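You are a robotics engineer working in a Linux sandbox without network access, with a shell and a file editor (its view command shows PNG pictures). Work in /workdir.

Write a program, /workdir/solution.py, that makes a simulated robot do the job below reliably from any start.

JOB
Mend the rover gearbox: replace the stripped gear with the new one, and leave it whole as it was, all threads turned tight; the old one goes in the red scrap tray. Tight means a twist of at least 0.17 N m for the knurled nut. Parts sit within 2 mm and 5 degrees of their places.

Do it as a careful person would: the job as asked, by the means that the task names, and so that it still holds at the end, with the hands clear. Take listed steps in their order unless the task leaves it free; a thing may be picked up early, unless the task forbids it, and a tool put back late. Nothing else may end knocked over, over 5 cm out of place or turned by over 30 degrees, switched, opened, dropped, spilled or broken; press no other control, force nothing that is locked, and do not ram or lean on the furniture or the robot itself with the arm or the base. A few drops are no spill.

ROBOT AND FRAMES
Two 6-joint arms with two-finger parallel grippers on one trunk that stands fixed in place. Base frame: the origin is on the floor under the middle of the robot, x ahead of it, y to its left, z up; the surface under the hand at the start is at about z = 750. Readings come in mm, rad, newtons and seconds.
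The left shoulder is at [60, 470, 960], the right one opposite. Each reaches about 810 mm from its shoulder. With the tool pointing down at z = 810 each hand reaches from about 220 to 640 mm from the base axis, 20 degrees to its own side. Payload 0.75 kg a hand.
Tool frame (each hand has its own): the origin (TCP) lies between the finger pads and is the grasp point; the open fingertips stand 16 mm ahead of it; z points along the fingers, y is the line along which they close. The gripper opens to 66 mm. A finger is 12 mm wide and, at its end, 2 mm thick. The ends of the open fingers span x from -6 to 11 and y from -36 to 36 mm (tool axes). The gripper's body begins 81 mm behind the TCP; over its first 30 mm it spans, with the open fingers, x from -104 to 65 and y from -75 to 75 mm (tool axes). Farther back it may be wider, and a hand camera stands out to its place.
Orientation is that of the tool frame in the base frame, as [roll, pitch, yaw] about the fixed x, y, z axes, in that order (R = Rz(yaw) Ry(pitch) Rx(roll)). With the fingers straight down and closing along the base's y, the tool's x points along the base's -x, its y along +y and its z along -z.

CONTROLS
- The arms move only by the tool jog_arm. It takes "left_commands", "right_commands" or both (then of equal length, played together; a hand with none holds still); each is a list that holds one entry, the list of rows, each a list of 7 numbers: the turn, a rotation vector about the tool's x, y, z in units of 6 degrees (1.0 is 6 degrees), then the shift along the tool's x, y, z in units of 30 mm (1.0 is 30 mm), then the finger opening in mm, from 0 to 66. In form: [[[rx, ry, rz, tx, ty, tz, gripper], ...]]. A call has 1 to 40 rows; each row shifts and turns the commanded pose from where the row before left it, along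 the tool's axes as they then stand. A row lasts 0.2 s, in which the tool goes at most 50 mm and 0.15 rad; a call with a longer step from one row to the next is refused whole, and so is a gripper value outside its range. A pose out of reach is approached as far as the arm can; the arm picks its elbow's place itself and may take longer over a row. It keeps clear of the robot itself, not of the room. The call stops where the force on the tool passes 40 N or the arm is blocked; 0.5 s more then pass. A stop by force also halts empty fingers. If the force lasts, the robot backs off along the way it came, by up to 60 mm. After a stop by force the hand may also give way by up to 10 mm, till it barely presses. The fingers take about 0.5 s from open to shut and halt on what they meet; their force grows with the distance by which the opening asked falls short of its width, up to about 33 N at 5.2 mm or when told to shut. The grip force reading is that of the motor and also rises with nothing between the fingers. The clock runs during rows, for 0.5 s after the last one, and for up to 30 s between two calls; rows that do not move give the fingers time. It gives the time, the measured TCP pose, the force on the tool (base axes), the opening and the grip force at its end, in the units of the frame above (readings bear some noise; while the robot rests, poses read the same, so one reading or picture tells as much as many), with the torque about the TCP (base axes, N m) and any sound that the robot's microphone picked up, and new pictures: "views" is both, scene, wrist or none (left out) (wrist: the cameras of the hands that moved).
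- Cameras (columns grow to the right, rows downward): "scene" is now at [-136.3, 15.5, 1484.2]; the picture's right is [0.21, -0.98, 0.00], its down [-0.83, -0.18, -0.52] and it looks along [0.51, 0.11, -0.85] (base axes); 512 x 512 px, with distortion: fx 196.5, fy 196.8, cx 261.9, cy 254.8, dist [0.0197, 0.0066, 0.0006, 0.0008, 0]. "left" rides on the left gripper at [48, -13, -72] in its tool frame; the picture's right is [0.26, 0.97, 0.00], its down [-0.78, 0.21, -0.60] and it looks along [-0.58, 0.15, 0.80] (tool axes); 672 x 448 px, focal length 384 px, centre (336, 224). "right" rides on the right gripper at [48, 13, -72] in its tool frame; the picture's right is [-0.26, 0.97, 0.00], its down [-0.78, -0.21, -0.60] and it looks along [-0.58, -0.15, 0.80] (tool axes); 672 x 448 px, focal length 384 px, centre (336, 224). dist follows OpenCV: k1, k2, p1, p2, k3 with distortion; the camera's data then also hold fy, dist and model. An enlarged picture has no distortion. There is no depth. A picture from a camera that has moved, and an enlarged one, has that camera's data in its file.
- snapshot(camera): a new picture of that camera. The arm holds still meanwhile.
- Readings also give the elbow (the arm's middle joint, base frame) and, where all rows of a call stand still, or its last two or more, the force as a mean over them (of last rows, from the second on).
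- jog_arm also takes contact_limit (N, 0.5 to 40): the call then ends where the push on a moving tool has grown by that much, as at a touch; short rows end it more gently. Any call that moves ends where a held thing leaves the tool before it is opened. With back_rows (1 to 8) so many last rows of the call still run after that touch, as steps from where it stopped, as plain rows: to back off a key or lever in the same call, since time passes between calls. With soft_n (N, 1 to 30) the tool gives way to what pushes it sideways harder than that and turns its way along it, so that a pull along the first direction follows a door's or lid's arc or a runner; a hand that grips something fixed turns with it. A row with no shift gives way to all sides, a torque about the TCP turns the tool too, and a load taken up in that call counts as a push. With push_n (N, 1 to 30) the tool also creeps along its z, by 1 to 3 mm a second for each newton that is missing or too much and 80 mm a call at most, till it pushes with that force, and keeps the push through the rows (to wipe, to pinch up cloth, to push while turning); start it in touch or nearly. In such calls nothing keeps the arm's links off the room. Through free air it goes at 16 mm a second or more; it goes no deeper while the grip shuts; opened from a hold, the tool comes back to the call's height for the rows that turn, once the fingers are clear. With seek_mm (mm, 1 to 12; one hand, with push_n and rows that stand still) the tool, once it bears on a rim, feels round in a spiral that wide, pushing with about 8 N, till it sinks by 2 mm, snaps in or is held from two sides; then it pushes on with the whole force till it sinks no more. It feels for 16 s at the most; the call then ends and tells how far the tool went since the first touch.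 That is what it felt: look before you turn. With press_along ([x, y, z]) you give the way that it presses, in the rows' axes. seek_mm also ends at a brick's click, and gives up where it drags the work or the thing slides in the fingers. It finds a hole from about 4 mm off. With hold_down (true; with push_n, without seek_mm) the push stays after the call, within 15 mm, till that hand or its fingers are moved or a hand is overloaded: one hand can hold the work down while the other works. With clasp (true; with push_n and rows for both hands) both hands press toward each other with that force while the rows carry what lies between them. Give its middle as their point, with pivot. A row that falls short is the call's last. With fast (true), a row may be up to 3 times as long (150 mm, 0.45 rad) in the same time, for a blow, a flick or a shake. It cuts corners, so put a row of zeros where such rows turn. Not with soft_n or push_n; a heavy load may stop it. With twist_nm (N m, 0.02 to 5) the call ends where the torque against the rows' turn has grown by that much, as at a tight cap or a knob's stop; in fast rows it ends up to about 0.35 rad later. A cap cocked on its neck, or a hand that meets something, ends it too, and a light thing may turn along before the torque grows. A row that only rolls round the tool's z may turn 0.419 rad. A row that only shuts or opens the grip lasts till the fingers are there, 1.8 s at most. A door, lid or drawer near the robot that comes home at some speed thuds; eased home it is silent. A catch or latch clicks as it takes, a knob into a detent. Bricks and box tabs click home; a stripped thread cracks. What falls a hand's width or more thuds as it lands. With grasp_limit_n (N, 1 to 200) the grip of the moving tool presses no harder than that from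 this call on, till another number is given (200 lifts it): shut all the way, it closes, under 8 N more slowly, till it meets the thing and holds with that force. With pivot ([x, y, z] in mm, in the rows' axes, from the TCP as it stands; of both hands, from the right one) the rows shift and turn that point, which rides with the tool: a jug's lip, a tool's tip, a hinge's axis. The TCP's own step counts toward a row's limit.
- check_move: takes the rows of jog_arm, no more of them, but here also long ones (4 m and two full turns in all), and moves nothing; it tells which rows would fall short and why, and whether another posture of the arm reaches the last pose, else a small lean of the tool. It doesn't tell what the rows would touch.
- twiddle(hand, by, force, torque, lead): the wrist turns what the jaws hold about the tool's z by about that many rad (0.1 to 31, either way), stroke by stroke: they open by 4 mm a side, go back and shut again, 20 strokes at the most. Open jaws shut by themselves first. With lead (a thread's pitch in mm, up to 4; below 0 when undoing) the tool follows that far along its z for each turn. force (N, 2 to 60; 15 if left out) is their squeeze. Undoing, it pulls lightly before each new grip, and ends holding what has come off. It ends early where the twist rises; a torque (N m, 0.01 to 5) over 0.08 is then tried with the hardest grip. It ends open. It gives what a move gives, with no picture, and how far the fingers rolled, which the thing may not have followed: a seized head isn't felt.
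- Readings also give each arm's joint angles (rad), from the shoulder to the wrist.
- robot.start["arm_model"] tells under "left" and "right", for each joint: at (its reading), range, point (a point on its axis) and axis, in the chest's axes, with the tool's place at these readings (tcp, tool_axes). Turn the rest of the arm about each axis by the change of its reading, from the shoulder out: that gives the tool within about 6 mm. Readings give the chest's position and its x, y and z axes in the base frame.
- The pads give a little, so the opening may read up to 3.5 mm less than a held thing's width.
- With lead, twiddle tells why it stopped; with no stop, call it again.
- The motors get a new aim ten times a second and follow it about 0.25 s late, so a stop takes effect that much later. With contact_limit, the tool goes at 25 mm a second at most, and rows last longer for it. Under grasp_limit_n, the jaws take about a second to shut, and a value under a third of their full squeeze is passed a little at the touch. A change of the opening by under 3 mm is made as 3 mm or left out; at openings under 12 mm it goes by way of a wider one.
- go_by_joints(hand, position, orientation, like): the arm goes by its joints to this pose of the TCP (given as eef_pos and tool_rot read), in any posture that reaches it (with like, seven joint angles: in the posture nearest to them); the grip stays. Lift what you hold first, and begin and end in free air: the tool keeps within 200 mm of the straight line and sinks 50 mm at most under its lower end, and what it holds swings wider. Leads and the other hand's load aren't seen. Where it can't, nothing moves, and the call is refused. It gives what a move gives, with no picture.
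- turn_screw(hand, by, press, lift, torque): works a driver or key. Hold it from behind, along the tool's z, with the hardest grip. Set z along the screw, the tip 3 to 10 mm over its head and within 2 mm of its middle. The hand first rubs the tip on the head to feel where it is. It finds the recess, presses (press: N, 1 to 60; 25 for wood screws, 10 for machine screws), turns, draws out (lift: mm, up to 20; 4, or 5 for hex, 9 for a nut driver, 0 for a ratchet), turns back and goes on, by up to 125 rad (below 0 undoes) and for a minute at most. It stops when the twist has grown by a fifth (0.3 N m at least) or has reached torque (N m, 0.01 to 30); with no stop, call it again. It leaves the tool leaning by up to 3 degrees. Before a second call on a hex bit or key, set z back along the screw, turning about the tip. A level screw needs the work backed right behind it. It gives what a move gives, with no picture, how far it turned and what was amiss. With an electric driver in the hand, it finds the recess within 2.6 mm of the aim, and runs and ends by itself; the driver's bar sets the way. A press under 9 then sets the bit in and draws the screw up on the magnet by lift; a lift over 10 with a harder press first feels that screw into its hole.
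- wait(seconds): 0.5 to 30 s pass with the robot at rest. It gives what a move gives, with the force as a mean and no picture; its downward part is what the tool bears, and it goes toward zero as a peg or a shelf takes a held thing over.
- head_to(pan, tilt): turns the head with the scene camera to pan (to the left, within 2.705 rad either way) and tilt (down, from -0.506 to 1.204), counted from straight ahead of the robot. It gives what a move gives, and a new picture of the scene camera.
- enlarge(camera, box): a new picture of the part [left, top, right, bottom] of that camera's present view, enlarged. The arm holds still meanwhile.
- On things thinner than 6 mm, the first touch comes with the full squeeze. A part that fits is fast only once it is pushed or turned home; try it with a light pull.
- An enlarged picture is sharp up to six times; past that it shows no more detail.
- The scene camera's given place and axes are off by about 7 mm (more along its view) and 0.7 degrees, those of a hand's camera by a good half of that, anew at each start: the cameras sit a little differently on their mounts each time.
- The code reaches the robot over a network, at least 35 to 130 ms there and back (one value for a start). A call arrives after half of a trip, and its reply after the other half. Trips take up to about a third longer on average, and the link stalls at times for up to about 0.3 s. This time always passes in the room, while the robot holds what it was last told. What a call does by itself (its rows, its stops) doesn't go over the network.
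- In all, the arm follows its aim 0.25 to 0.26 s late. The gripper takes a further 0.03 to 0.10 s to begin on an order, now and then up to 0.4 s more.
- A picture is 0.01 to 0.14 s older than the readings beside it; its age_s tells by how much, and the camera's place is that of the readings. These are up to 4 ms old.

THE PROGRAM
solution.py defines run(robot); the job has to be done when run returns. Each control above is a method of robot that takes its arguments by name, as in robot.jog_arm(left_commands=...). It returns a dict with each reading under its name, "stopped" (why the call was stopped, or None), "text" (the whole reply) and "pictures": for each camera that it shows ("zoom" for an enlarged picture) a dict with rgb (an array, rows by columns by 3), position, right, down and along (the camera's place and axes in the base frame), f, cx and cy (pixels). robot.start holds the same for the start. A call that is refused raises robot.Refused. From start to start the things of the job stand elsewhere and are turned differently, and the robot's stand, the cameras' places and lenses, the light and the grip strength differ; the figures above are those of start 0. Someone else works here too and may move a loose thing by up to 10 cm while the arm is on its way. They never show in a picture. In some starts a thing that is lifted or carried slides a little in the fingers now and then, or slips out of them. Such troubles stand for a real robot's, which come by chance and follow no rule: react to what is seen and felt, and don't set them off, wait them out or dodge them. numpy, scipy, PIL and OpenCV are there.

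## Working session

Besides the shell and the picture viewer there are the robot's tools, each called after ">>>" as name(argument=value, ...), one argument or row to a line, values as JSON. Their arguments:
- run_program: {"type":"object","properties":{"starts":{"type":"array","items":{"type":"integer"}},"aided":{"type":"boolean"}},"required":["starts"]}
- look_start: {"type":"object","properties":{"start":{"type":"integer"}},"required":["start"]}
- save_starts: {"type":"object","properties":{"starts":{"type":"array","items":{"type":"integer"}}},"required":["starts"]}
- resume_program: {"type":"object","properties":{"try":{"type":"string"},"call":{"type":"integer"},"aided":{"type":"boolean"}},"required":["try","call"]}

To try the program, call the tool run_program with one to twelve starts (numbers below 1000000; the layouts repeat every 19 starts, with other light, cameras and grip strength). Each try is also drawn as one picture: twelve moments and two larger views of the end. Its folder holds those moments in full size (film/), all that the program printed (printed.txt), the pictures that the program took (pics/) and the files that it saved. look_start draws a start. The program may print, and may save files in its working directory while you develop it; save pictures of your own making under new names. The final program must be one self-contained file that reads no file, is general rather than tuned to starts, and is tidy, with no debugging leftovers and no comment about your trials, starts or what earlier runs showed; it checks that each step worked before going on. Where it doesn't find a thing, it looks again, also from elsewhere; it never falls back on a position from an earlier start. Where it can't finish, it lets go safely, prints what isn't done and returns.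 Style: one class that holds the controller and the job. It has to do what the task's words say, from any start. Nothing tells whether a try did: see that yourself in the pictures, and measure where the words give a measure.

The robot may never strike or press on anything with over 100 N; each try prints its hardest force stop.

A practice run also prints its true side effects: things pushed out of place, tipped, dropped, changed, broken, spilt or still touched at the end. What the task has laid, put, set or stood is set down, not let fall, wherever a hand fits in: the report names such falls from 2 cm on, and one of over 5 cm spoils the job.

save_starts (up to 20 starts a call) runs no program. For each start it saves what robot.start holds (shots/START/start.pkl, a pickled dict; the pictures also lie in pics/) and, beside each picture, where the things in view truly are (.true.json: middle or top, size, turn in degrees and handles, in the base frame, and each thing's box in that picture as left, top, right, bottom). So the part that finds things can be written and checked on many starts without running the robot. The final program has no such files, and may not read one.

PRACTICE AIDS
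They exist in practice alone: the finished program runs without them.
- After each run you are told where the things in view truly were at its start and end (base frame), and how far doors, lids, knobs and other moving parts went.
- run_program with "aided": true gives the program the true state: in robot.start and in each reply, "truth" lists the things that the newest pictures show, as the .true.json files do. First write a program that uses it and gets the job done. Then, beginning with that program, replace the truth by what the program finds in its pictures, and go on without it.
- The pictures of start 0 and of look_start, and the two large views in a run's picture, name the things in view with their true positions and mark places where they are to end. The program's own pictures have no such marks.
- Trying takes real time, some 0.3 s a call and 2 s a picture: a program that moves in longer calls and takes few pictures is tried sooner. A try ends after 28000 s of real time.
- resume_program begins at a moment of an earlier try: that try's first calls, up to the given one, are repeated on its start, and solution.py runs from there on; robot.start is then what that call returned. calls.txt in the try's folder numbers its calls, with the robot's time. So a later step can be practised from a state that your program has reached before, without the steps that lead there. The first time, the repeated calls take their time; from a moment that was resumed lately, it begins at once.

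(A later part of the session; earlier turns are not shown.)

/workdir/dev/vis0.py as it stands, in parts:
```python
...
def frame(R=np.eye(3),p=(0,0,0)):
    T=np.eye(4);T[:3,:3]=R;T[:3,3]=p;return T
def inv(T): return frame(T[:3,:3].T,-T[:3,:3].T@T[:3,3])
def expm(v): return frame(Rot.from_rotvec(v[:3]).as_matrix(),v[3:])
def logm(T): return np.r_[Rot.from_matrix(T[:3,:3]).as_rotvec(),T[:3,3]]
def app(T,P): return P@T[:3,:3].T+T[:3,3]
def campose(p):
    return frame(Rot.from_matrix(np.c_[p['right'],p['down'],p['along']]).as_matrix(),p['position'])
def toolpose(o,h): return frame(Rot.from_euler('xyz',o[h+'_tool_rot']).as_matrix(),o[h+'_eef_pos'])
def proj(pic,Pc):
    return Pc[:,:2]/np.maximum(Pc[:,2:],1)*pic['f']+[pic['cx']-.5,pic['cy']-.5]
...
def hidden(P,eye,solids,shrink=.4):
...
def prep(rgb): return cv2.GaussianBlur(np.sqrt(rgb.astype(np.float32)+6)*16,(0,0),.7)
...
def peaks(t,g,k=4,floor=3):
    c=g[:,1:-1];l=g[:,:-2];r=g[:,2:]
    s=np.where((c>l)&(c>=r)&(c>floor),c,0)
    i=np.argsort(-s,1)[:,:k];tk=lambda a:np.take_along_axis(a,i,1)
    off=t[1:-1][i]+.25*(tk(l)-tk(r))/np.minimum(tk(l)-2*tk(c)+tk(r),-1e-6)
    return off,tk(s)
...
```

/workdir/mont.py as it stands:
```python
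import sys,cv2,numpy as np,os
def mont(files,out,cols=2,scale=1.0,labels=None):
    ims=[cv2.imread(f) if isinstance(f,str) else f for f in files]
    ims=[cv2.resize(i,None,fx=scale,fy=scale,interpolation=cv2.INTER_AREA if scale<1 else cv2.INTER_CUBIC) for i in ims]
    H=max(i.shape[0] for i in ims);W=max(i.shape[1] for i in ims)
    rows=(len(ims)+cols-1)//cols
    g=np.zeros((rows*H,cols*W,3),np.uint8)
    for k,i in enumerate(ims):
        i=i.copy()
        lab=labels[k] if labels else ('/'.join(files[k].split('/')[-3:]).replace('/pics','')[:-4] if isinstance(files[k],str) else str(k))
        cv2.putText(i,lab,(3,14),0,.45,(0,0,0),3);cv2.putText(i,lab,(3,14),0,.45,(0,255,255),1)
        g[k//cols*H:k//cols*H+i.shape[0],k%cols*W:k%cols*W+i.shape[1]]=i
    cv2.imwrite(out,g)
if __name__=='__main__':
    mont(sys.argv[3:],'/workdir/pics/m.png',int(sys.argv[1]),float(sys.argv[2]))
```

```bash
cd /workdir; cat > dev/vis1.py <<'E'
import numpy as np, cv2
from scipy.spatial.transform import Rotation as Rot
from vis0 import frame,inv,expm,logm,app,campose,toolpose,proj,hidden,prep,peaks
ANY=(0,0,0);DARK=(.58,.58,.58);LIGHT=(-.58,-.58,-.58);GREEN=(.5,-.8,.3);YELLOW=(-.8,.2,.5)
def seg(a,b,n,cue=ANY):
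    a=np.array(a,float);b=np.array(b,float);t=(np.arange(n)[:,None]+.5)/n
    return np.c_[a+(b-a)*t,np.tile((b-a)/np.linalg.norm(b-a),(n,1)),np.tile(cue,(n,1))]
def circ(x,y,z,r,n,cue=ANY,a0=0,span=2*np.pi):
    a=a0+(np.arange(n)+.5)*span/n
    return np.c_[x+r*np.cos(a),y+r*np.sin(a),np.full(n,z),-np.sin(a),np.cos(a),0*a,np.tile(cue,(n,1))]
def rect(hx,hy,z,nx,ny,cue=ANY,cut=0):
    return np.vstack([seg((hx,-hy+cut,z),(hx,hy-cut,z),ny,cue),seg((hx-cut,hy,z),(-hx+cut,hy,z),nx,cue),seg((-hx,hy-cut,z),(-hx,-hy+cut,z),ny,cue),seg((-hx+cut,-hy,z),(hx-cut,-hy,z),nx,cue)])
def geom(pic,T,E):
    Pc=app(T,E[:,:3]);uv=proj(pic,Pc);d=proj(pic,Pc+.1*E[:,3:6]@T[:3,:3].T)-uv
    d/=np.linalg.norm(d,axis=1,keepdims=True)+1e-12
    return Pc,uv,d[:,::-1]*[-1,1]
def profiles(img,uv,nrm,cue,reach):
    t=np.arange(-reach-1,reach+1.01,.5);tan=nrm[:,::-1]*[1,-1]
    acc=0
    for k in (-1.5,0,1.5):
        m=(uv+k*tan)[:,None]+t[None,:,None]*nrm[:,None]
        acc=acc+cv2.remap(img,m.astype(np.float32),None,cv2.INTER_LINEAR,borderMode=cv2.BORDER_REPLICATE)/3
    g=(acc[:,4:]-acc[:,:-4])/2
    return t[2:-2],np.where(cue.any(1)[:,None],np.einsum('ntc,nc->nt',g,cue),np.linalg.norm(g,axis=2))
def usable(pic,T,P,solids,mask):
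    P=P[:,:3];Pc=app(T,P);uv=proj(pic,Pc);H,W=pic['rgb'].shape[:2]
    ok=(Pc[:,2]>20)&(uv[:,0]>4)&(uv[:,0]<W-5)&(uv[:,1]>4)&(uv[:,1]<H-5)&~hidden(P,inv(T)[:3,3],solids)
    if mask is not None:
        i=np.clip(uv.round().astype(int),0,[W-1,H-1]);ok&=mask[i[:,1],i[:,0]]==0
    return ok
def fit(pic,img,T,E,solids,mask,reaches=(12,6,3,2),prior=(.1,10)):
    T0=T.copy();L=np.diag([1/prior[0]**2]*3+[1/prior[1]**2]*3)
    for reach in reaches:
        ok=usable(pic,T,E,solids,mask);e_=E[ok];p=e_[:,:3]
        if ok.sum()<5: return T,dict(w=np.zeros(1),H=np.zeros((6,6)))
        Pc,uv,n=geom(pic,T,e_)
        off,st=peaks(*profiles(img,uv,n,e_[:,6:9],reach),floor=2)
        for sig in (reach*.6,reach*.45,reach*.3,reach*.3):
            Pc=app(T,p);d=((proj(pic,Pc)-uv)*n).sum(1)
            e=off-d[:,None];sc=np.minimum(st,10)/10/(1+(e/sig)**2)**2
            b=sc.argmax(1);ar=np.arange(len(b));e=e[ar,b];w=sc[ar,b]
            g=np.c_[n,-(n*Pc[:,:2]).sum(1)/Pc[:,2]]*pic['f']/Pc[:,2:]
            g=g@T[:3,:3];Jm=np.c_[np.cross(p,g),g]
            H=Jm.T@(Jm*w[:,None])
            T=T@expm(np.linalg.solve(H+L,Jm.T@(w*e)-L@logm(inv(T0)@T)))
    return T,dict(ok=ok,e=e,w=w,uv=uv+n*off[ar,b][:,None],n=n,H=H)
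def draw(pic,T,P,solids,scale=1,im=None,col=(0,0,255),mask=None):
    if im is None: im=cv2.resize(pic['rgb'][:,:,::-1].copy(),None,fx=scale,fy=scale,interpolation=cv2.INTER_CUBIC)
    ok=usable(pic,T,P,solids,mask)
    for u in proj(pic,app(T,P[ok,:3])): cv2.circle(im,tuple((((u+.5)*scale-.5)*16).round().astype(int)),12,col,-1,cv2.LINE_AA,4)
    return im
def darkmask(pic): return cv2.dilate(cv2.morphologyEx(((pic['rgb'].max(2)<80)&(np.ptp(pic['rgb'],axis=2)<25)).astype(np.uint8),cv2.MORPH_OPEN,np.ones((15,15))),np.ones((11,11)))
def multi(pic,img,T,E,sol,mask,n=12,s=(.015,3),seed=0,reaches=(12,8,5,3,2)):
    rng=np.random.default_rng(seed);r=[]
    for k in range(n):
        t=expm(np.r_[rng.normal(0,s[0],3),rng.normal(0,s[1],3)]*(k>0))@T
        r.append(fit(pic,img,t,E,sol,mask,reaches))
    return max(r,key=lambda a:a[1]['w'].sum())
E
cat > dev/t4.py <<'E'
import sys,pickle;sys.path[:0]=['/workdir','/workdir/dev']
from vis1 import *;from kin import fk
from scipy.optimize import least_squares
np.set_printoptions(suppress=True,linewidth=200)
g=dict(bx=40,by=100,bz=5,lx=28,ly=84,lz=66,lz0=59,cx=26,nr=11.3,nh=3,nz=113,hr=8,hh=3,hz=112,ph=3,py=15,hy=-20,ny=72,cz0=89,b0=0)
def model(g):
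    c=[rect(g['cx'],84,99,12,36,GREEN),rect(g['cx'],84,g['cz0'],12,36,GREEN),circ(0,g['py'],99,g['ph'],12,DARK),circ(0,g['hy'],g['hz'],g['hr'],24,ANY),circ(0,g['hy'],g['hz'],g['hh'],12,DARK),
       rect(g['bx'],g['by'],g['b0'],12,30,DARK,10),rect(g['bx'],g['by'],g['bz'],12,30,ANY,10),rect(g['lx'],g['ly'],g['lz'],8,24,ANY,8),rect(g['lx'],g['ly'],g['lz0'],8,24,ANY,8)]
    for y in (g['ny'],-g['ny']): c+=[circ(0,y,g['nz'],g['nr'],30,LIGHT),circ(0,y,g['nz'],g['nh'],12,DARK)]
    return np.vstack(c)
sol=[('box',(-26,-84,89),(26,84,99)),('box',(-28,-84,59),(28,84,66)),('box',(-40,-100,0),(40,100,5)),('cyl',0,72,12.5,99,112.5),('cyl',0,-72,12.5,99,112.5),('cyl',0,-20,8,99,112)]
p1=pickle.load(open('dev/poses1.pkl','rb'));G=frame(p=(370,45,750))
MOUNT={'left':frame(Rot.from_matrix(np.array([[.26,.97,0],[-.78,.21,-.6],[-.58,.15,.8]]).T).as_matrix(),(48.2,-13,-72.5)),'right':frame(Rot.from_matrix(np.array([[-.26,.97,0],[-.78,-.21,-.6],[-.58,-.15,.8]]).T).as_matrix(),(48.2,13,-72.5))}
V=[]
for s in (1,4,8):
    L=pickle.load(open(f'runs/005_start{s}/log.pkl','rb'))
    for h in ('left','right'):
        idx=[i for i in range(len(L)) if (s,i) in p1 and L[i]['hand']==h]
        M=L[0]['arm_model'][h]
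        def pred(x,o):
            q=np.array(o[h+'_joint angles'])+np.insert(x[:6],2,0)
            return fk(M,q)@MOUNT[h]@expm(x[6:12])
        def res(x):
            r=[logm(inv(pred(x,L[i]))@G@inv(p1[s,i][0]))*[100,100,100,.5,.5,.5] for i in idx]
            return np.r_[np.ravel(r),x[:6]*10,x[6:9]*100,x[9:]/4]
        x=least_squares(res,np.zeros(12),loss='cauchy').x
        for i in idx:
            pic=L[i]['pictures'][h];img=prep(pic['rgb']);mask=darkmask(pic)
            T,inf=multi(pic,img,inv(pred(x,L[i]))@G,model(g),sol,mask,6,(.008,1.5))
            V.append(dict(s=s,i=i,h=h,pic=pic,img=img,mask=mask,T=T,inf=inf,o=L[i],M=M))
keys=list(g)
for it in range(5):
    A=np.zeros((len(keys),)*2);b=np.zeros(len(keys));E=model(g);dE=[model({**g,k:g[k]+1})[:,:3]-E[:,:3] for k in keys]
    for v in V:
        v['T'],inf=fit(v['pic'],v['img'],v['T'],E,sol,v['mask'],(5,3,3) if it<3 else (3,2));v['inf']=inf
        if inf['w'].sum()<70: continue
        T=v['T'];p=E[inf['ok'],:3];Pc=app(T,p);n=inf['n'];e=((inf['uv']-proj(v['pic'],Pc))*n).sum(1);w=inf['w']
        gg=(np.c_[n,-(n*Pc[:,:2]).sum(1)/Pc[:,2]]*v['pic']['f']/Pc[:,2:])@T[:3,:3];Jp=np.c_[np.cross(p,gg),gg];Jg=np.array([(d[inf['ok']]*gg).sum(1) for d in dE]).T
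        W=w[:,None];Hpp=Jp.T@(W*Jp)+1e-6*np.eye(6);Hpg=Jp.T@(W*Jg)
        A+=Jg.T@(W*Jg)-Hpg.T@np.linalg.solve(Hpp,Hpg);b+=Jg.T@(w*e)-Hpg.T@np.linalg.solve(Hpp,Jp.T@(w*e))
    d=np.linalg.solve(A+np.eye(len(keys)),b)
    for k,x in zip(keys,d): g[k]+=x
    print({k:round(float(x),2) for k,x in g.items()},np.mean([v['inf']['w'].mean() for v in V]))
pickle.dump([{k:v[k] for k in ('s','i','h','T','inf','M')}|{'o':{k:x for k,x in v['o'].items() if k!='pictures'}} for v in V],open('dev/poses2.pkl','wb'))
from mont import mont
mont([draw(V[k]['pic'],V[k]['T'],model(g),sol,1.2,mask=V[k]['mask']) for k in (4,11,22,34)],'pics/m.png',2)
E
time python3 dev/t4.py
```

```text
{'bx': 40.03, 'by': 100.15, 'bz': 4.88, 'lx': 28.06, 'ly': 84.04, 'lz': 65.85, 'lz0': 58.83, 'cx': 26.0, 'nr': 11.48, 'nh': 3.04, 'nz': 113.19, 'hr': 8.01, 'hh': 2.97, 'hz': 111.98, 'ph': 3.11, 'py': 14.99, 'hy': -19.78, 'ny': 72.03, 'cz0': 89.19, 'b0': 0.47} 0.5806214661105024
{'bx': 40.04, 'by': 100.2, 'bz': 4.85, 'lx': 28.1, 'ly': 84.08, 'lz': 65.58, 'lz0': 58.85, 'cx': 26.0, 'nr': 11.55, 'nh': 3.06, 'nz': 113.27, 'hr': 8.02, 'hh': 2.96, 'hz': 111.96, 'ph': 3.19, 'py': 14.95, 'hy': -19.67, 'ny': 72.03, 'cz0': 89.31, 'b0': 0.72} 0.6300910896307922
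{'bx': 40.05, 'by': 100.22, 'bz': 4.84, 'lx': 28.13, 'ly': 84.11, 'lz': 65.35, 'lz0': 58.92, 'cx': 25.99, 'nr': 11.57, 'nh': 3.07, 'nz': 113.3, 'hr': 8.03, 'hh': 2.95, 'hz': 111.93, 'ph': 3.25, 'py': 14.9, 'hy': -19.62, 'ny': 72.03, 'cz0': 89.4, 'b0': 0.91} 0.6443385749935461
{'bx': 40.06, 'by': 100.22, 'bz': 4.86, 'lx': 28.14, 'ly': 84.14, 'lz': 65.23, 'lz0': 58.94, 'cx': 26.0, 'nr': 11.57, 'nh': 3.08, 'nz': 113.32, 'hr': 8.03, 'hh': 2.95, 'hz': 111.91, 'ph': 3.27, 'py': 14.89, 'hy': -19.58, 'ny': 72.03, 'cz0': 89.42, 'b0': 0.98} 0.5653667015695044
{'bx': 40.06, 'by': 100.21, 'bz': 4.88, 'lx': 28.14, 'ly': 84.15, 'lz': 65.17, 'lz0': 58.95, 'cx': 26.0, 'nr': 11.58, 'nh': 3.08, 'nz': 113.33, 'hr': 8.04, 'hh': 2.95, 'hz': 111.9, 'ph': 3.29, 'py': 14.87, 'hy': -19.56, 'ny': 72.03, 'cz0': 89.44, 'b0': 1.03} 0.5689502561048058
real	0m16.648s
user	0m16.155s
sys	0m0.619s
```

View /workdir/pics/m.png

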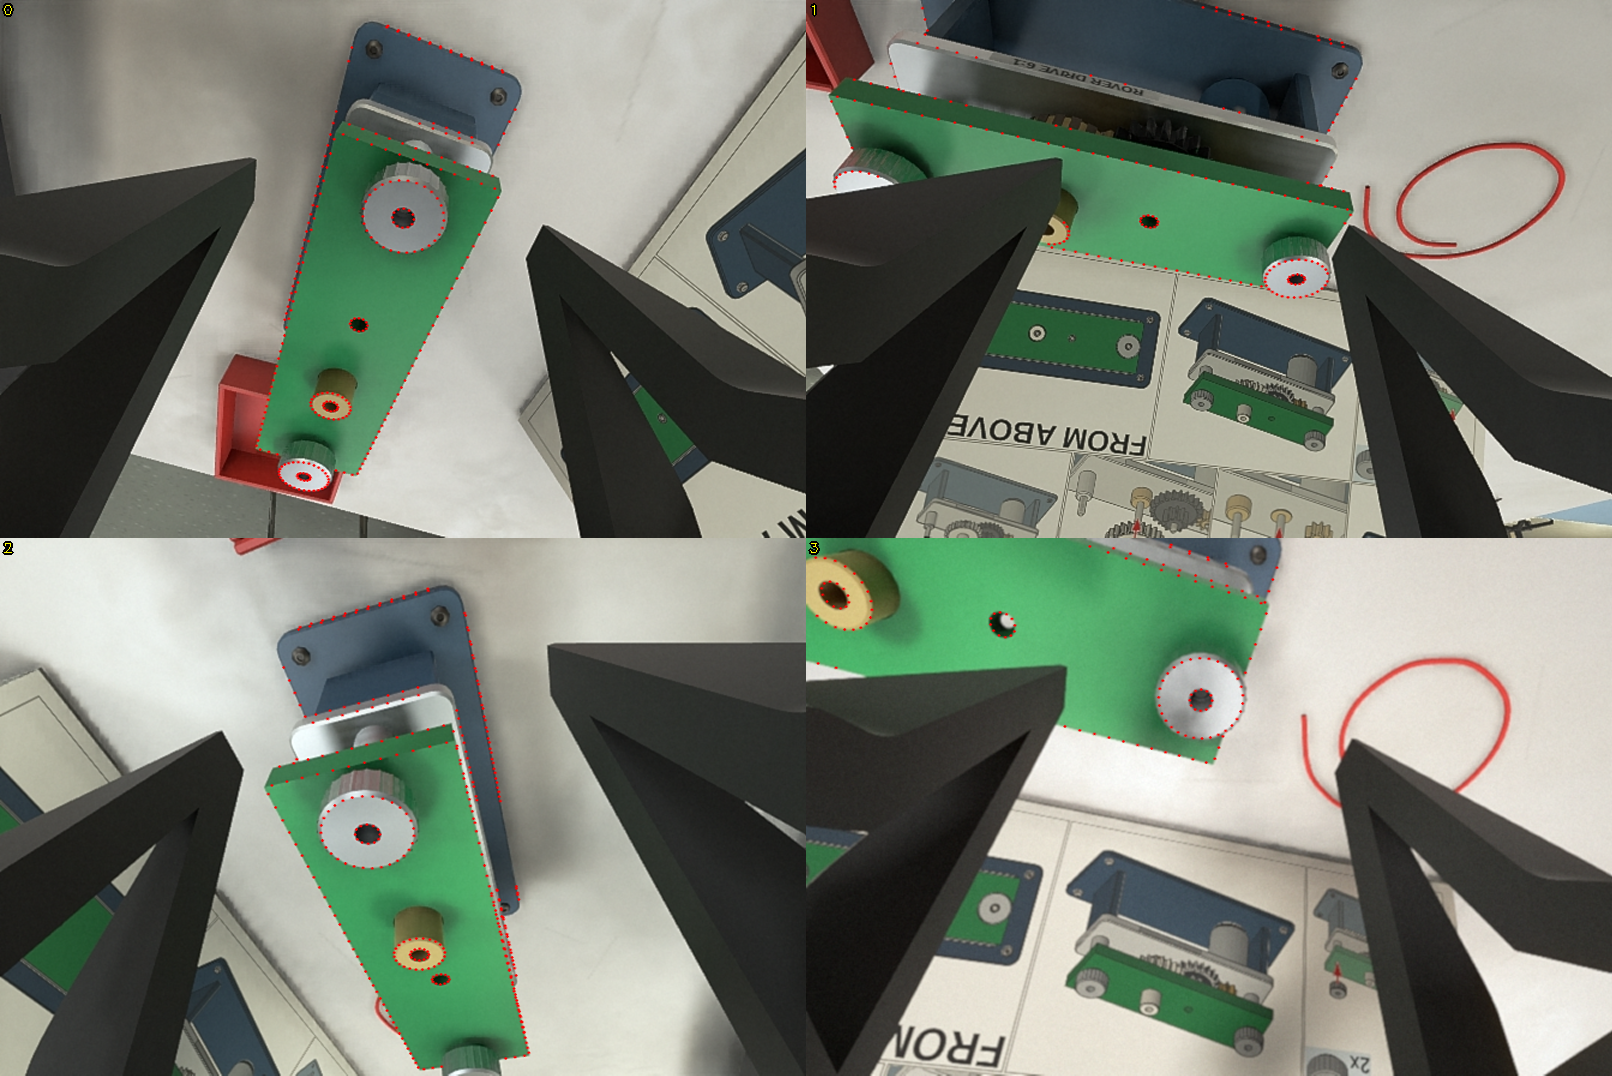

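```bash
cd /workdir; cat > dev/t5.py <<'E'
import sys,pickle;sys.path[:0]=['/workdir','/workdir/dev']
from vis1 import *;from kin import fk
from scipy.optimize import least_squares
np.set_printoptions(suppress=True,linewidth=200)
V=pickle.load(open('dev/poses2.pkl','rb'));G=frame(p=(370,45,750))
L0=pickle.load(open('shots/0/start.pkl','rb'))
for h in ('left','right'):
    A=[inv(toolpose(d,h))@campose(d['pictures'][h]) for d in [pickle.load(open(f'shots/{s}/start.pkl','rb')) for s in range(19)]]
    print(h,Rot.from_matrix([a[:3,:3] for a in A]).mean().as_matrix().T.round(4).tolist(),np.mean([a[:3,3] for a in A],0),np.std([a[:3,3] for a in A],0))
    globals()['M'+h]=frame(Rot.from_matrix([a[:3,:3] for a in A]).mean().as_matrix(),np.mean([a[:3,3] for a in A],0))
for s in (1,4,8):
  for h in ('left','right'):
    W=[v for v in V if v['s']==s and v['h']==h and v['inf']['w'].sum()>45 and not (s==8 and v['i'] in (30,31))]
    def pred(x,v):
        q=np.array(v['o'][h+'_joint angles']);
        return toolpose(v['o'],h)@inv(fk(v['M'],q))@fk(v['M'],q+np.insert(x[:6],2,0))@globals()['M'+h]@expm(x[6:12])
    def dv(x,v): return logm(inv(v['T'])@inv(pred(x,v))@G)
    def res(x):
        r=[np.linalg.cholesky(np.linalg.inv(np.linalg.inv(v['inf']['H'])*1+np.diag([.002**2]*3+[.3**2]*3))).T@dv(x,v) for v in W]
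        return np.r_[np.ravel(r),x[:6]/.05,x[6:9]/.007,x[9:]/4]
    x=least_squares(res,np.zeros(12),loss='soft_l1').x
    print(s,h,'q',np.degrees(x[:6]).round(2),'mount',np.degrees(x[6:9]).round(2),(globals()['M'+h][:3,:3]@x[9:]).round(1))
    R=[]
    for v in W:
        C=G@inv(v['T']);Cp=pred(x,v);m=inv(globals()['M'+h]@expm(x[6:12]))
        R.append(np.r_[np.degrees(logm(C@inv(Cp))[:3]),(C@m)[:3,3]-(Cp@m)[:3,3]])
        if s==1: print('   ',v['i'],R[-1].round(1),int(v['inf']['w'].sum()),v['o'][h+'_joint angles'])
    print('  std',np.std(R,0).round(2))
E
time python3 dev/t5.py
```

```text
left [[0.2556, 0.9668, -0.0002], [-0.7757, 0.2049, -0.5969], [-0.577, 0.1527, 0.8023]] [ 48.36053124 -12.46541697 -72.63815507] [0.77462037 0.79760203 0.16507865]
right [[-0.2564, 0.9666, -0.0006], [-0.7755, -0.2061, -0.5967], [-0.5769, -0.1526, 0.8024]] [ 48.41259892  12.75308437 -73.12691541] [0.22463193 0.27894438 0.18588314]
1 left q [-2.6   0.86 -1.6   4.14  3.91 -0.23] mount [0.31 0.46 0.28] [ 5.1 -1.3 -5. ]
    6 [ 0.1  0.   0.  -0.2 -0.1  0.8] 158 [0.941, 0.635, 0.0, 0.887, -0.002, 1.62, 0.941]
    7 [ 0.  -0.  -0.1 -0.1 -0.6  1. ] 147 [0.941, 0.649, 0.0, 1.045, -0.002, 1.433, 0.941]
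    8 [ 0.  -0.  -0.   0.  -0.2 -0.1] 72 [0.855, 0.473, 0.0, 1.449, 0.002, 1.227, 0.859]
    9 [-0.1  0.1 -0.  -0.1  0.1 -0.3] 140 [0.853, 0.471, 0.0, 1.45, 0.003, 1.237, 0.068]
    10 [-0.1  0.1 -0.  -0.   0.3 -0.4] 182 [0.852, 0.469, 0.0, 1.449, 0.005, 1.241, -0.719]
    11 [ 0.2 -0.1 -0.2  0.1 -0.1 -0.3] 48 [0.85, 0.469, 0.0, 1.447, 0.003, 1.237, 1.628]
    12 [ 0.4  0.3 -0.   0.6 -0.2 -0. ] 51 [0.85, 0.468, 0.0, 1.447, 0.002, 1.237, 2.416]
    13 [ 0.   0.3 -0.4  0.9 -0.3  0. ] 77 [0.878, 0.501, 0.0, 1.292, 0.007, 1.346, 3.054]
    14 [ 0.  -0.1  0.   0.3 -0.2  0. ] 114 [0.878, 0.504, 0.0, 1.285, 0.005, 1.349, 0.796]
    15 [-0.2  0.1  0.   0.4  0.3 -0.4] 188 [0.88, 0.504, 0.0, 1.285, 0.005, 1.349, -1.473]
    16 [-0.2  0.4 -0.1 -0.7 -0.4  0.7] 107 [0.976, 0.592, 0.0, 1.229, -0.016, 1.152, 0.105]
    17 [-0.6  0.2 -0.3  0.7  2.  -0.1] 105 [1.154, 0.396, 0.0, 1.564, -0.354, 1.042, 1.22]
    18 [-0.  -0.  -0.2  0.3  2.9  0.5] 100 [1.066, 0.463, 0.0, 1.461, -0.003, 1.22, 0.976]
    19 [ 0.2 -0.1  0.2  0.4  0.4 -0.6] 190 [0.738, 0.363, 0.0, 1.642, 0.009, 1.145, -0.752]
    20 [ 0.1 -0.2 -0.1  2.2  0.3 -0.6] 186 [0.888, 0.585, 0.0, 0.86, 0.08, 1.854, 0.466]
    21 [ 0.   0.1 -0.1  0.1 -0.  -0.4] 105 [0.859, 0.471, 0.0, 1.363, 0.007, 1.318, 0.763]
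  std [0.22 0.15 0.13 0.62 0.89 0.48]
1 right q [ 0.19 -0.13 -0.01 -0.05 -0.33  0.97] mount [0.11 0.08 0.06] [-7.1  1.5  5.2]
    27 [ 0.  -0.1  0.1 -0.5 -0.1 -0.8] 131 [1.016, 0.963, 0.0, 0.333, -0.002, 1.847, 1.019]
    28 [-0.1 -0.1 -0.2  0.2 -0.3 -0.7] 78 [1.018, 0.913, 0.0, 0.672, -0.002, 1.576, 1.019]
    29 [ 0.1  0.2 -0.1  0.1 -0.1  0.2] 64 [0.948, 0.641, 0.0, 1.211, -0.002, 1.302, 0.953]
    32 [-0.  -0.  -0.1 -0.2 -0.1  0.2] 127 [0.946, 0.628, 0.0, 1.232, 0.0, 1.293, 0.162]
    33 [-0.1 -0.1  0.  -0.3 -0.1  0.3] 220 [0.946, 0.628, 0.0, 1.232, 0.002, 1.293, -0.628]
    37 [-0.3  0.6 -0.1  1.4  8.2 -4.9] 50 [1.011, 0.55, 0.0, 1.381, 0.173, 1.222, -1.611]
    38 [ 0.1  0.2  0.1  0.8  1.  -0.9] 147 [0.84, 0.342, 0.0, 1.698, 0.346, 0.929, -1.134]
    39 [-0.1  0.  -0.2 -0.7  0.5  0.6] 184 [0.916, 0.419, 0.0, 1.581, -0.007, 1.138, -0.86]
    40 [ 0.  -0.3 -0.1 -0.4 -0.2  0.7] 156 [0.888, 1.119, 0.0, 0.297, -0.005, 1.724, -2.201]
    41 [ 0.  -0.   0.2 -0.9  0.5  0.4] 268 [1.047, 0.674, 0.0, 0.787, -0.157, 1.784, -1.021]
    42 [ 0.  -0.2 -0.  -0.3 -0.1 -0.4] 150 [0.981, 0.737, 0.0, 0.904, -0.012, 1.489, -0.717]
  std [0.12 0.22 0.12 0.63 2.37 1.51]
4 left q [-0.64  0.17 -0.22  0.85  0.72  1.01] mount [0.36 0.12 0.06] [ 0.6 -0.3 -9.1]
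  std [0.36 0.2  0.12 0.32 0.53 0.26]
4 right q [-0.8  -0.64  0.95  1.91 -0.69 -4.67] mount [-0.08  0.19  0.09] [-6.  -4.8  6.3]
  std [0.26 0.61 0.13 1.18 1.31 1.56]
8 left q [-1.08  0.18 -0.15  1.84  1.11 -2.58] mount [ 0.04 -0.02  0.05] [-1.4 -1.1 -4.3]
  std [0.13 0.12 0.08 0.38 0.29 0.28]
8 right q [ 0.57  1.3  -1.68 -2.49  1.96 -0.96] mount [ 0.02  0.   -0.01] [-3.  -1.2 -3.4]
  std [0.5  0.32 0.09 0.84 1.4  3.13]
real	0m8.085s
user	0m8.109s
sys	0m0.132s
```

```bash
cd /workdir; cat > dev/t6.py <<'E'
import sys,pickle;sys.path[:0]=['/workdir','/workdir/dev']
from vis1 import *
from scipy.optimize import least_squares
from mont import mont
np.set_printoptions(suppress=True,linewidth=200)
RL=np.array([[0.256, 0.9667, 0], [-0.7756, 0.2055, -0.5968], [-0.577, 0.1527, 0.8023]]).T
def mount(h):
    R=RL.copy();s=1 if h=='left' else -1
    if s<0: R=np.diag([1,-1,1])@R@np.diag([-1,1,1])
    return frame(Rot.from_matrix(R).as_matrix(),(48.4,-12.7*s,-72.8))
F=dict(x0=-6,x1=6,ax=14,az=-15,dx=-8,dy=15,t=2)
def fingers(F,gap):
    E=[]
    for s in (-1,1):
        y=s*gap/2
        A=(F['ax'],y,F['az']);B=(F['x1'],y,16);C=(F['x0'],y,16);C2=(F['x0'],y+s*F['t'],16);D=(F['dx'],y+s*F['dy'],-15)
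        for a,b,n in ((A,B,20),(B,C,8),(C2,D,20)):
            if s>0: a,b=b,a
            E.append(seg(a,b,n,DARK))
    return np.vstack(E)
if __name__=='__main__':
  ims=[]
  for s in (1,4):
    L=pickle.load(open(f'runs/005_start{s}/log.pkl','rb'))
    for i in (2,3,4):
        o=L[i];h=o['hand'];pic=o['pictures'][h];gap=o[h+'_finger_gap']
        m=(pic['rgb'].max(2)<100).astype(np.uint8);m=cv2.morphologyEx(m,cv2.MORPH_OPEN,np.ones((3,3)))
        for c in cv2.findContours(m,cv2.RETR_EXTERNAL,cv2.CHAIN_APPROX_NONE)[0]:
            if cv2.contourArea(c)>8000: print(s,gap,cv2.approxPolyDP(c,1.5,True)[:,0].tolist())
        ims.append(draw(pic,inv(mount(h)),fingers(F,gap),[]))
  mont(ims,'pics/m.png',3,.8)
E
python3 dev/t6.py | cut -c1-330
```

```text
1 66.0 [[625, 202], [612, 197], [592, 197], [564, 202], [547, 209], [524, 228], [510, 220], [507, 216], [525, 199], [548, 182], [551, 177], [545, 179], [522, 197], [504, 215], [462, 191], [452, 188], [439, 214], [484, 447], [584, 447], [572, 411], [512, 301], [511, 295], [590, 382], [671, 410], [671, 314], [610, 278], [626, 261]
1 66.0 [[0, 32], [0, 156], [2, 158], [1, 161], [5, 158], [14, 162], [0, 165], [0, 305], [22, 304], [12, 314], [0, 309], [0, 447], [95, 447], [77, 438], [89, 414], [92, 412], [104, 416], [108, 407], [111, 409], [145, 377], [143, 371], [116, 358], [210, 167], [212, 133], [200, 132], [46, 157], [40, 55], [31, 43]]
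1 40.0 [[409, 178], [397, 209], [428, 447], [530, 447], [514, 397], [475, 318], [476, 315], [517, 372], [589, 400], [597, 406], [604, 419], [604, 432], [587, 447], [671, 447], [671, 325], [639, 319], [635, 321], [633, 317], [617, 310], [590, 291], [614, 276], [630, 258], [641, 230], [639, 219], [633, 209], [621, 200], [606, 197]
1 40.0 [[263, 144], [257, 143], [161, 167], [23, 204], [0, 203], [0, 447], [155, 447], [159, 436], [162, 434], [165, 420], [191, 353], [194, 350], [196, 339], [205, 320], [228, 254], [258, 179]]
1 20.0 [[374, 170], [364, 199], [382, 447], [486, 447], [479, 416], [460, 368], [461, 365], [513, 389], [524, 402], [526, 409], [525, 423], [501, 447], [671, 447], [671, 331], [644, 318], [588, 311], [576, 307], [565, 300], [599, 285], [618, 271], [628, 259], [638, 239], [640, 223], [634, 210], [625, 201], [614, 197], [589, 197]
1 20.0 [[300, 153], [294, 152], [127, 211], [111, 219], [100, 221], [63, 211], [45, 210], [26, 215], [0, 230], [0, 447], [214, 447], [226, 409], [234, 409], [234, 405], [229, 404], [228, 401], [249, 332], [252, 330], [252, 322], [282, 226], [286, 207], [295, 184]]
4 65.9 [[455, 168], [442, 194], [442, 201], [490, 446], [592, 447], [571, 384], [504, 259], [506, 258], [592, 343], [671, 361], [671, 282], [614, 251], [614, 248], [609, 249], [541, 213], [532, 206], [534, 202], [531, 205], [526, 205], [511, 196], [513, 189], [506, 194]]
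4 65.9 [[0, 18], [2, 22], [26, 28], [37, 39], [40, 46], [39, 52], [45, 94], [44, 107], [39, 99], [27, 91], [21, 76], [6, 55], [0, 53], [0, 238], [49, 243], [52, 246], [41, 255], [37, 255], [33, 262], [8, 283], [0, 280], [0, 447], [52, 447], [57, 439], [61, 439], [69, 418], [76, 407], [104, 416], [105, 409], [79, 398], [93, 373],
4 39.9 [[412, 158], [400, 188], [433, 447], [671, 447], [671, 281], [614, 273], [600, 264], [597, 258], [590, 258], [529, 223], [526, 219], [533, 204], [531, 204], [523, 219], [506, 208], [511, 194], [509, 194], [505, 205], [502, 207], [416, 158]]
4 39.9 [[0, 17], [0, 21], [17, 24], [28, 29], [37, 39], [40, 48], [45, 97], [43, 100], [38, 97], [36, 92], [27, 84], [18, 68], [6, 56], [6, 51], [0, 49], [0, 231], [48, 237], [49, 239], [56, 240], [69, 239], [70, 242], [77, 242], [79, 244], [72, 269], [40, 264], [38, 261], [32, 263], [29, 261], [25, 262], [24, 260], [8, 259], [0
4 19.9 [[378, 149], [368, 176], [368, 194], [385, 447], [671, 447], [671, 283], [647, 273], [592, 265], [592, 260], [585, 263], [576, 263], [558, 259], [529, 240], [525, 233], [527, 218], [539, 197], [535, 199], [527, 212], [522, 235], [506, 226], [503, 220], [514, 189], [523, 178], [512, 189], [499, 221], [381, 149]]
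4 19.9 [[0, 16], [0, 20], [28, 28], [37, 38], [45, 92], [43, 98], [37, 92], [35, 86], [27, 81], [28, 78], [20, 66], [9, 54], [5, 45], [2, 44], [5, 43], [4, 37], [0, 37], [0, 146], [16, 150], [0, 164], [0, 238], [3, 239], [4, 234], [6, 240], [11, 242], [19, 241], [21, 244], [25, 244], [25, 238], [28, 242], [32, 242], [31, 238], [
```

View /workdir/pics/m.png

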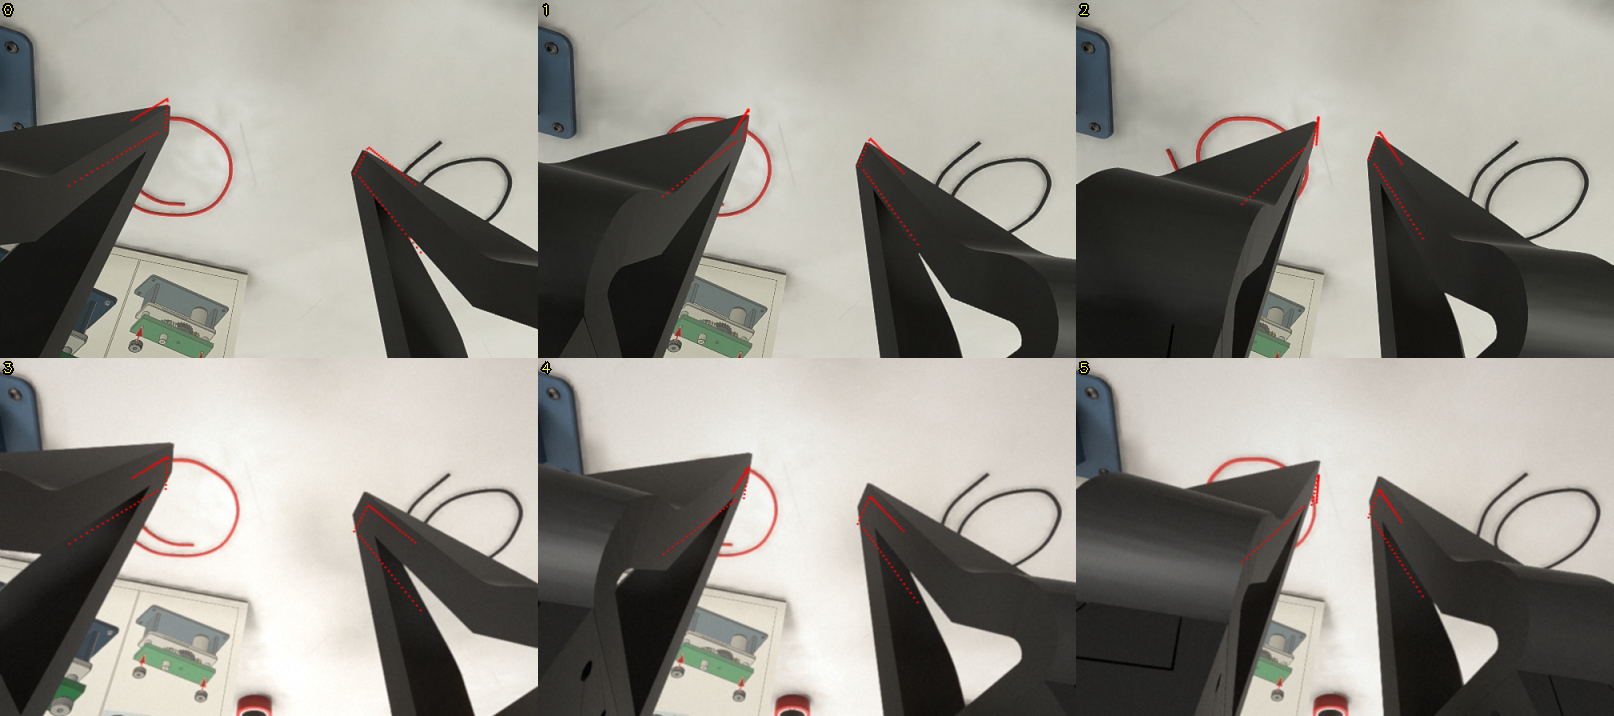

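```bash
cd /workdir; cat > dev/t7.py <<'E'
import sys,pickle;sys.path[:0]=['/workdir','/workdir/dev']
from vis1 import *
from t6 import mount
from mont import mont
from scipy.optimize import least_squares
np.set_printoptions(suppress=True,linewidth=200)
def fingers(F,gap):
    E=[]
    for s in (-1,1):
        y=s*gap/2
        A=(F['ax'],y+s*F['ay'],-5);B=(F['x1'],y+s*F['by'],16);B2=(F['x2'],y+s*F['by2'],16);C=(F['x0'],y+s*F['cy'],16);C2=(F['x0'],y+s*F['t'],16);D=(F['dx'],y+s*F['dy'],-15)
        for a,b,n in ((A,B2,20),(B,C,10),(C2,D,20)):
            if s>0: a,b=b,a
            E.append(seg(a,b,n+2,DARK)[1:-1])
    return np.vstack(E)
pic=dict(f=383.6,cx=336,cy=224);T=inv(mount('left'))
obs={66:[(1,0,(484,447)),(1,0,(439,214)),(1,1,(439,214)),(1,1,(452,188)),(1,2,(452,188)),(1,2,(626,261)),(-1,0,(116,358)),(-1,0,(210,167)),(-1,1,(210,167)),(-1,1,(212,133)),(-1,2,(205,132)),(-1,2,(46,157))],
40:[(1,0,(428,447)),(1,0,(397,209)),(1,1,(397,209)),(1,1,(409,178)),(1,2,(409,178)),(1,2,(590,291)),(-1,0,(258,179)),(-1,0,(191,353)),(-1,1,(258,179)),(-1,1,(263,144)),(-1,2,(257,143)),(-1,2,(23,204))],
20:[(1,0,(382,447)),(1,0,(364,199)),(1,1,(364,199)),(1,1,(374,170)),(1,2,(374,170)),(1,2,(565,300)),(-1,0,(295,184)),(-1,0,(226,409)),(-1,1,(295,184)),(-1,1,(300,153)),(-1,2,(294,152)),(-1,2,(127,211))]}
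F=dict(x0=-6,x1=6,x2=6,ax=30,ay=0,by=0,by2=0,cy=0,t=1,dx=-10,dy=25);keys=list(F)
def res(x):
    f=dict(zip(keys,x[3:]));r=[]
    for gap,O in obs.items():
        E=fingers(f,gap);Pc,uv,n=geom(pic,T@frame(p=x[:3]),E)
        for s,k,u in O:
            i=(0 if s<0 else 50)+(0,20,30)[k]+4;r.append((np.array(u)-uv[i])@n[i])
    return np.r_[r,x[:3]/4,(x[3:]-list(F.values()))/[2,2,5,30,1,1,1,1,2,20,20]]
r=least_squares(res,np.r_[0,0,0,list(F.values())]);F=dict(zip(keys,r.x[3:]));print(r.x.round(1),r.fun.round(1))
V=[]
def add(o,h,tag):
    pic=o['pictures'][h];V.append(dict(pic=pic,img=prep(pic['rgb']),gap=o[h+'_finger_gap'],h=h,tag=tag))
for s in range(19):
    d=pickle.load(open(f'shots/{s}/start.pkl','rb'))
    for h in ('left','right'): add(d,h,(s,h))
for s in (1,4,8):
    L=pickle.load(open(f'runs/005_start{s}/log.pkl','rb'))
    for i in (2,3,4,23,24,25): add(L[i],L[i]['hand'],(s,L[i]['hand']))
def fitm(v,F,T,reaches):
    # prior about the nominal mount, in tool axes
    return fit(v['pic'],v['img'],T,fingers(F,v['gap']),[],None,reaches,prior=(.0005,5))
for v in V:
    T0=inv(mount(v['h']))
    c=[fitm(v,F,T0@frame(p=(a,b,c)),(16,10,6,3)) for a in (-4,4) for b in (-3,3) for c in (-4,4)]
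    v['T'],v['inf']=max(c,key=lambda a:a[1]['w'].sum())
for it in range(8):
    n_=len(keys);A=np.zeros((n_,n_));b=np.zeros(n_);tags=sorted({v['tag'] for v in V})
    for tag in tags:
        W=[v for v in V if v['tag']==tag];Hpp=np.diag([1/.007**2]*3+[1/4**2]*3)*.1;T=W[0]['T'];T0=inv(mount(tag[1]))
        # prior on the camera's own place and axes
        Ad=np.zeros((6,6));d0=logm(inv(T@inv(T0)))
        for k in range(6): Ad[:,k]=(logm(inv(T@expm(np.eye(6)[k]*1e-4)@inv(T0)))-d0)/1e-4
        bp=-Ad.T@Hpp@d0;Hpp=Ad.T@Hpp@Ad;Hpg=np.zeros((6,n_))
        for v in W:
            E=fingers(F,v['gap']);dE=[fingers({**F,k:F[k]+.1},v['gap'])[:,:3]-E[:,:3] for k in keys]
            ok=usable(v['pic'],T,E,[],None);Pc,uv,n=geom(v['pic'],T,E[ok]);off,st=peaks(*profiles(v['img'],uv,n,E[ok,6:],4),floor=4)
            sc=np.minimum(st,15)/15/(1+(off/(2 if it<4 else .8))**2)**2;bb=sc.argmax(1);ar=np.arange(len(bb));e=off[ar,bb];w=sc[ar,bb];v['q']=w.mean()
            gg=(np.c_[n,-(n*Pc[:,:2]).sum(1)/Pc[:,2]]*383.6/Pc[:,2:])@T[:3,:3];Jp=np.c_[np.cross(E[ok,:3],gg),gg];Jg=np.array([(d[ok]*gg).sum(1)*10 for d in dE]).T
            Hpp+=Jp.T@(w[:,None]*Jp);Hpg+=Jp.T@(w[:,None]*Jg);bp+=Jp.T@(w*e);A+=Jg.T@(w[:,None]*Jg);b+=Jg.T@(w*e)
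        A-=Hpg.T@np.linalg.solve(Hpp,Hpg);b-=Hpg.T@np.linalg.solve(Hpp,bp);W[0]['lin']=(Hpp,Hpg,bp)
    d=np.linalg.solve(A+np.eye(n_)*.1,b)
    for k,x in zip(keys,d): F[k]+=x
    D=[]
    for tag in tags:
        W=[v for v in V if v['tag']==tag];Hpp,Hpg,bp=W[0]['lin'];T=W[0]['T']@expm(np.linalg.solve(Hpp,bp-Hpg@d))
        for v in W: v['T']=T
        D.append(np.r_[np.degrees(logm(inv(T@mount(tag[1])))[:3]),inv(T)[:3,3]-mount(tag[1])[:3,3],W[0]['q']])
        if it==7 and tag[0] in (1,4,8): print(tag,D[-1].round(2))
    print({k:round(float(x),2) for k,x in F.items()})
print(np.mean(D,0).round(2),np.std(D,0).round(2),np.sort(np.array(D)[:,6]).round(2))
mont([draw(V[k]['pic'],V[k]['T'],fingers(F,V[k]['gap']),[]) for k in (0,5,39,40,42,43)],'pics/m.png',3,.8)
E
time python3 dev/t7.py
```

```text
[ -3.8   0.2  -4.9   8.6   6.1 -94.2  62.2 -24.9  -1.6  31.9  -1.6   3.2  17.3  12.9] [ 65.7 -20.8   8.1   9.3  -0.6  18.7  -9.4   4.    0.6   0.5  -1.   -6.6  34.6  -7.9   2.8   4.8  -0.8  -4.   16.9 -33.   -4.   -4.5   0.5  -5.1   6.8   2.4   0.8   1.8  -1.3  -3.4  26.5 -69.5  -6.8
  -8.9   1.4   5.9  -0.9   0.1  -1.2   7.3   0.  -20.    1.1 -24.9  -1.6  31.9  -1.6   1.1   1.4  -0.6]
{'x0': 10.04, 'x1': 6.07, 'x2': -96.43, 'ax': 59.85, 'ay': -23.31, 'by': -1.22, 'by2': 33.05, 'cy': -1.2, 't': 3.15, 'dx': 17.1, 'dy': 15.27}
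{'x0': 10.83, 'x1': 6.06, 'x2': -100.04, 'ax': 57.33, 'ay': -21.83, 'by': -0.71, 'by2': 34.57, 'cy': -0.68, 't': 2.5, 'dx': 17.24, 'dy': 15.64}
{'x0': 11.55, 'x1': 6.06, 'x2': -104.85, 'ax': 53.19, 'ay': -19.8, 'by': -0.15, 'by2': 36.76, 'cy': -0.12, 't': 2.15, 'dx': 17.94, 'dy': 15.08}
{'x0': 10.74, 'x1': 6.06, 'x2': -107.94, 'ax': 51.94, 'ay': -19.57, 'by': -0.04, 'by2': 37.49, 'cy': -0.0, 't': 2.08, 'dx': 17.19, 'dy': 14.85}
{'x0': 9.66, 'x1': 6.06, 'x2': -109.08, 'ax': 51.59, 'ay': -19.87, 'by': -0.02, 'by2': 37.61, 'cy': -0.0, 't': 1.97, 'dx': 16.11, 'dy': 14.91}
{'x0': 8.87, 'x1': 6.06, 'x2': -109.55, 'ax': 51.61, 'ay': -20.22, 'by': -0.01, 'by2': 37.55, 'cy': 0.01, 't': 1.96, 'dx': 15.35, 'dy': 14.9}
{'x0': 8.43, 'x1': 6.06, 'x2': -109.74, 'ax': 51.67, 'ay': -20.35, 'by': -0.0, 'by2': 37.4, 'cy': 0.01, 't': 1.93, 'dx': 14.91, 'dy': 14.9}
(1, 'left') [ 0.24  0.02  0.65  5.42 -0.4  -3.53  0.59]
(1, 'right') [ -0.2    0.01  -0.11  -0.87  -2.1  -14.05   0.4 ]
(4, 'left') [ 0.29  0.   -0.07  0.52  0.27 -7.37  0.57]
(4, 'right') [-0.06 -0.42  0.29 -2.05  1.83 -9.75  0.26]
(8, 'left') [-0.07 -0.15 -0.08 -1.38 -0.59 -3.35  0.59]
(8, 'right') [-0.07 -0.05  0.26 -3.36 -1.29 -1.26  0.53]
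{'x0': 8.14, 'x1': 6.06, 'x2': -109.85, 'ax': 52.08, 'ay': -20.58, 'by': 0.0, 'by2': 37.29, 'cy': 0.01, 't': 1.91, 'dx': 14.61, 'dy': 14.91}
[-0.01  0.02  0.01  0.12 -0.24 -2.25  0.49] [0.24 0.36 0.3  3.43 2.63 5.69 0.13] [0.09 0.11 0.24 0.26 0.34 0.35 0.38 0.4  0.41 0.41 0.43 0.44 0.47 0.48 0.51 0.51 0.52 0.53 0.53 0.54 0.55 0.56 0.56 0.57 0.58 0.58 0.59 0.59 0.59 0.59 0.59 0.59 0.59 0.6  0.6  0.6  0.6  0.61]
real	0m5.831s
user	0m5.529s
sys	0m0.447s
```

View /workdir/pics/m.png

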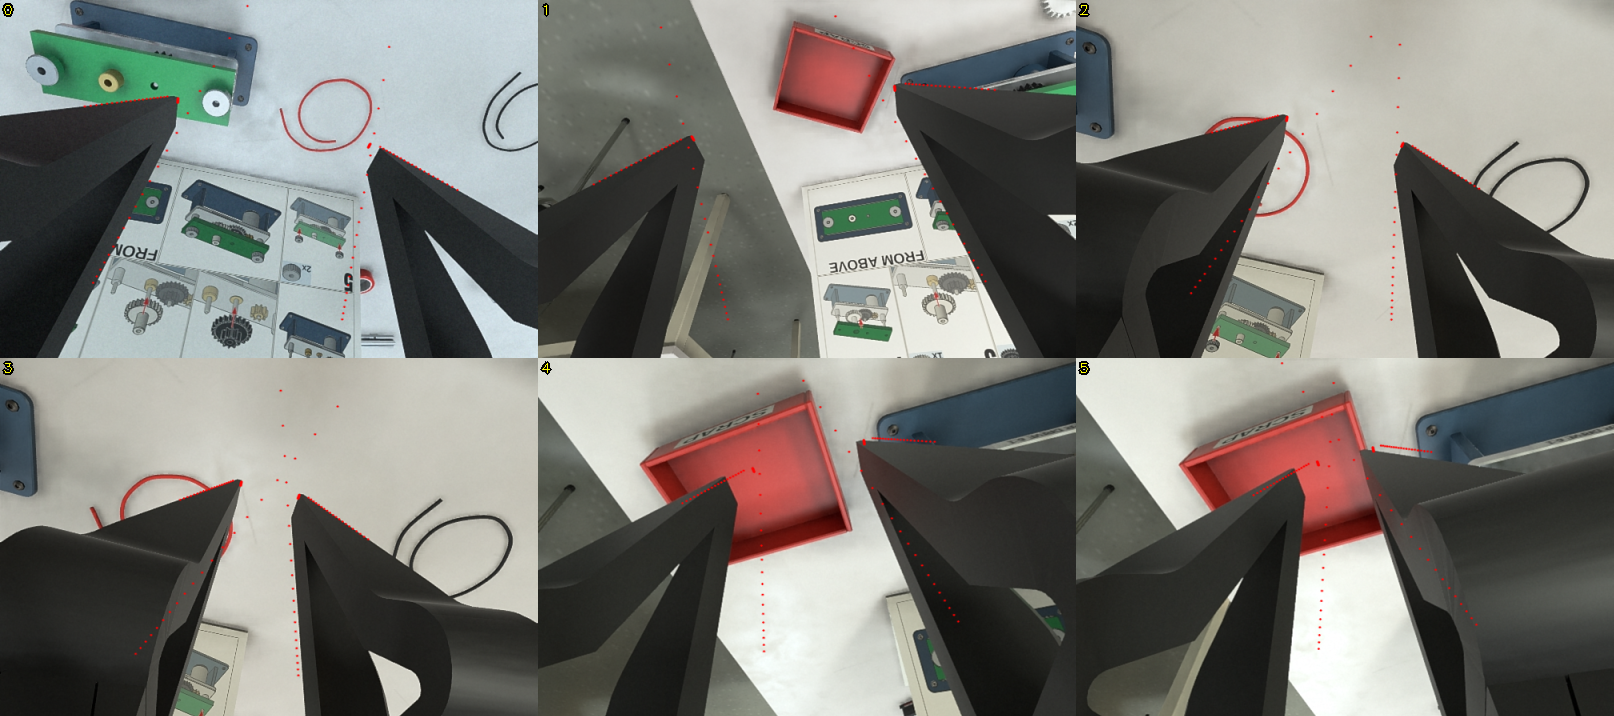

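```bash
cd /workdir; sed -i "s/^F=dict(x0=-6.*keys=list(F)/F=dict(x0=6,x1=-6,x2=-6,ax=-7,ay=0,by=0,by2=0,cy=0,t=2,dx=14,dy=15);keys=list(F)/; s/A=(F\['ax'\],y+s\*F\['ay'\],-5)/A=(F['ax'],y+s*F['ay'],-30)/" dev/t7.py; time python3 dev/t7.py | tail -9
```

```text
{'x0': 8.77, 'x1': -6.01, 'x2': -0.92, 'ax': -17.7, 'ay': 4.6, 'by': 0.03, 'by2': -0.09, 'cy': -0.04, 't': 1.99, 'dx': 15.1, 'dy': 15.3}
(1, 'left') [ 0.23  0.36  0.69  5.93 -1.07 -3.4   0.89]
(1, 'right') [  0.1    0.94  -0.08   2.13  -4.19 -14.43   0.31]
(4, 'left') [ 0.25 -0.81  0.78 -1.05  4.49  0.85  0.72]
(4, 'right') [-1.29  0.36 -0.34 -2.6  -3.98 11.88  0.19]
(8, 'left') [-0.05  0.16 -0.01 -0.94 -1.17 -3.23  0.88]
(8, 'right') [-0.01 -0.26  0.2  -2.91 -0.92 -1.18  0.81]
{'x0': 8.8, 'x1': -6.01, 'x2': -0.91, 'ax': -17.68, 'ay': 4.6, 'by': 0.01, 'by2': -0.09, 'cy': -0.04, 't': 2.0, 'dx': 15.12, 'dy': 15.32}
[-0.    0.05  0.03 -0.03 -0.38  0.63  0.77] [0.31 0.39 0.3  2.9  2.59 4.45 0.16] [0.19 0.31 0.48 0.49 0.59 0.69 0.71 0.72 0.72 0.75 0.75 0.76 0.76 0.76 0.79 0.8  0.81 0.81 0.84 0.84 0.84 0.85 0.85 0.85 0.86 0.86 0.86 0.87 0.87 0.88 0.88 0.89 0.89 0.89 0.89 0.89 0.9  0.9 ]
real	0m5.066s
user	0m4.803s
sys	0m0.456s
```

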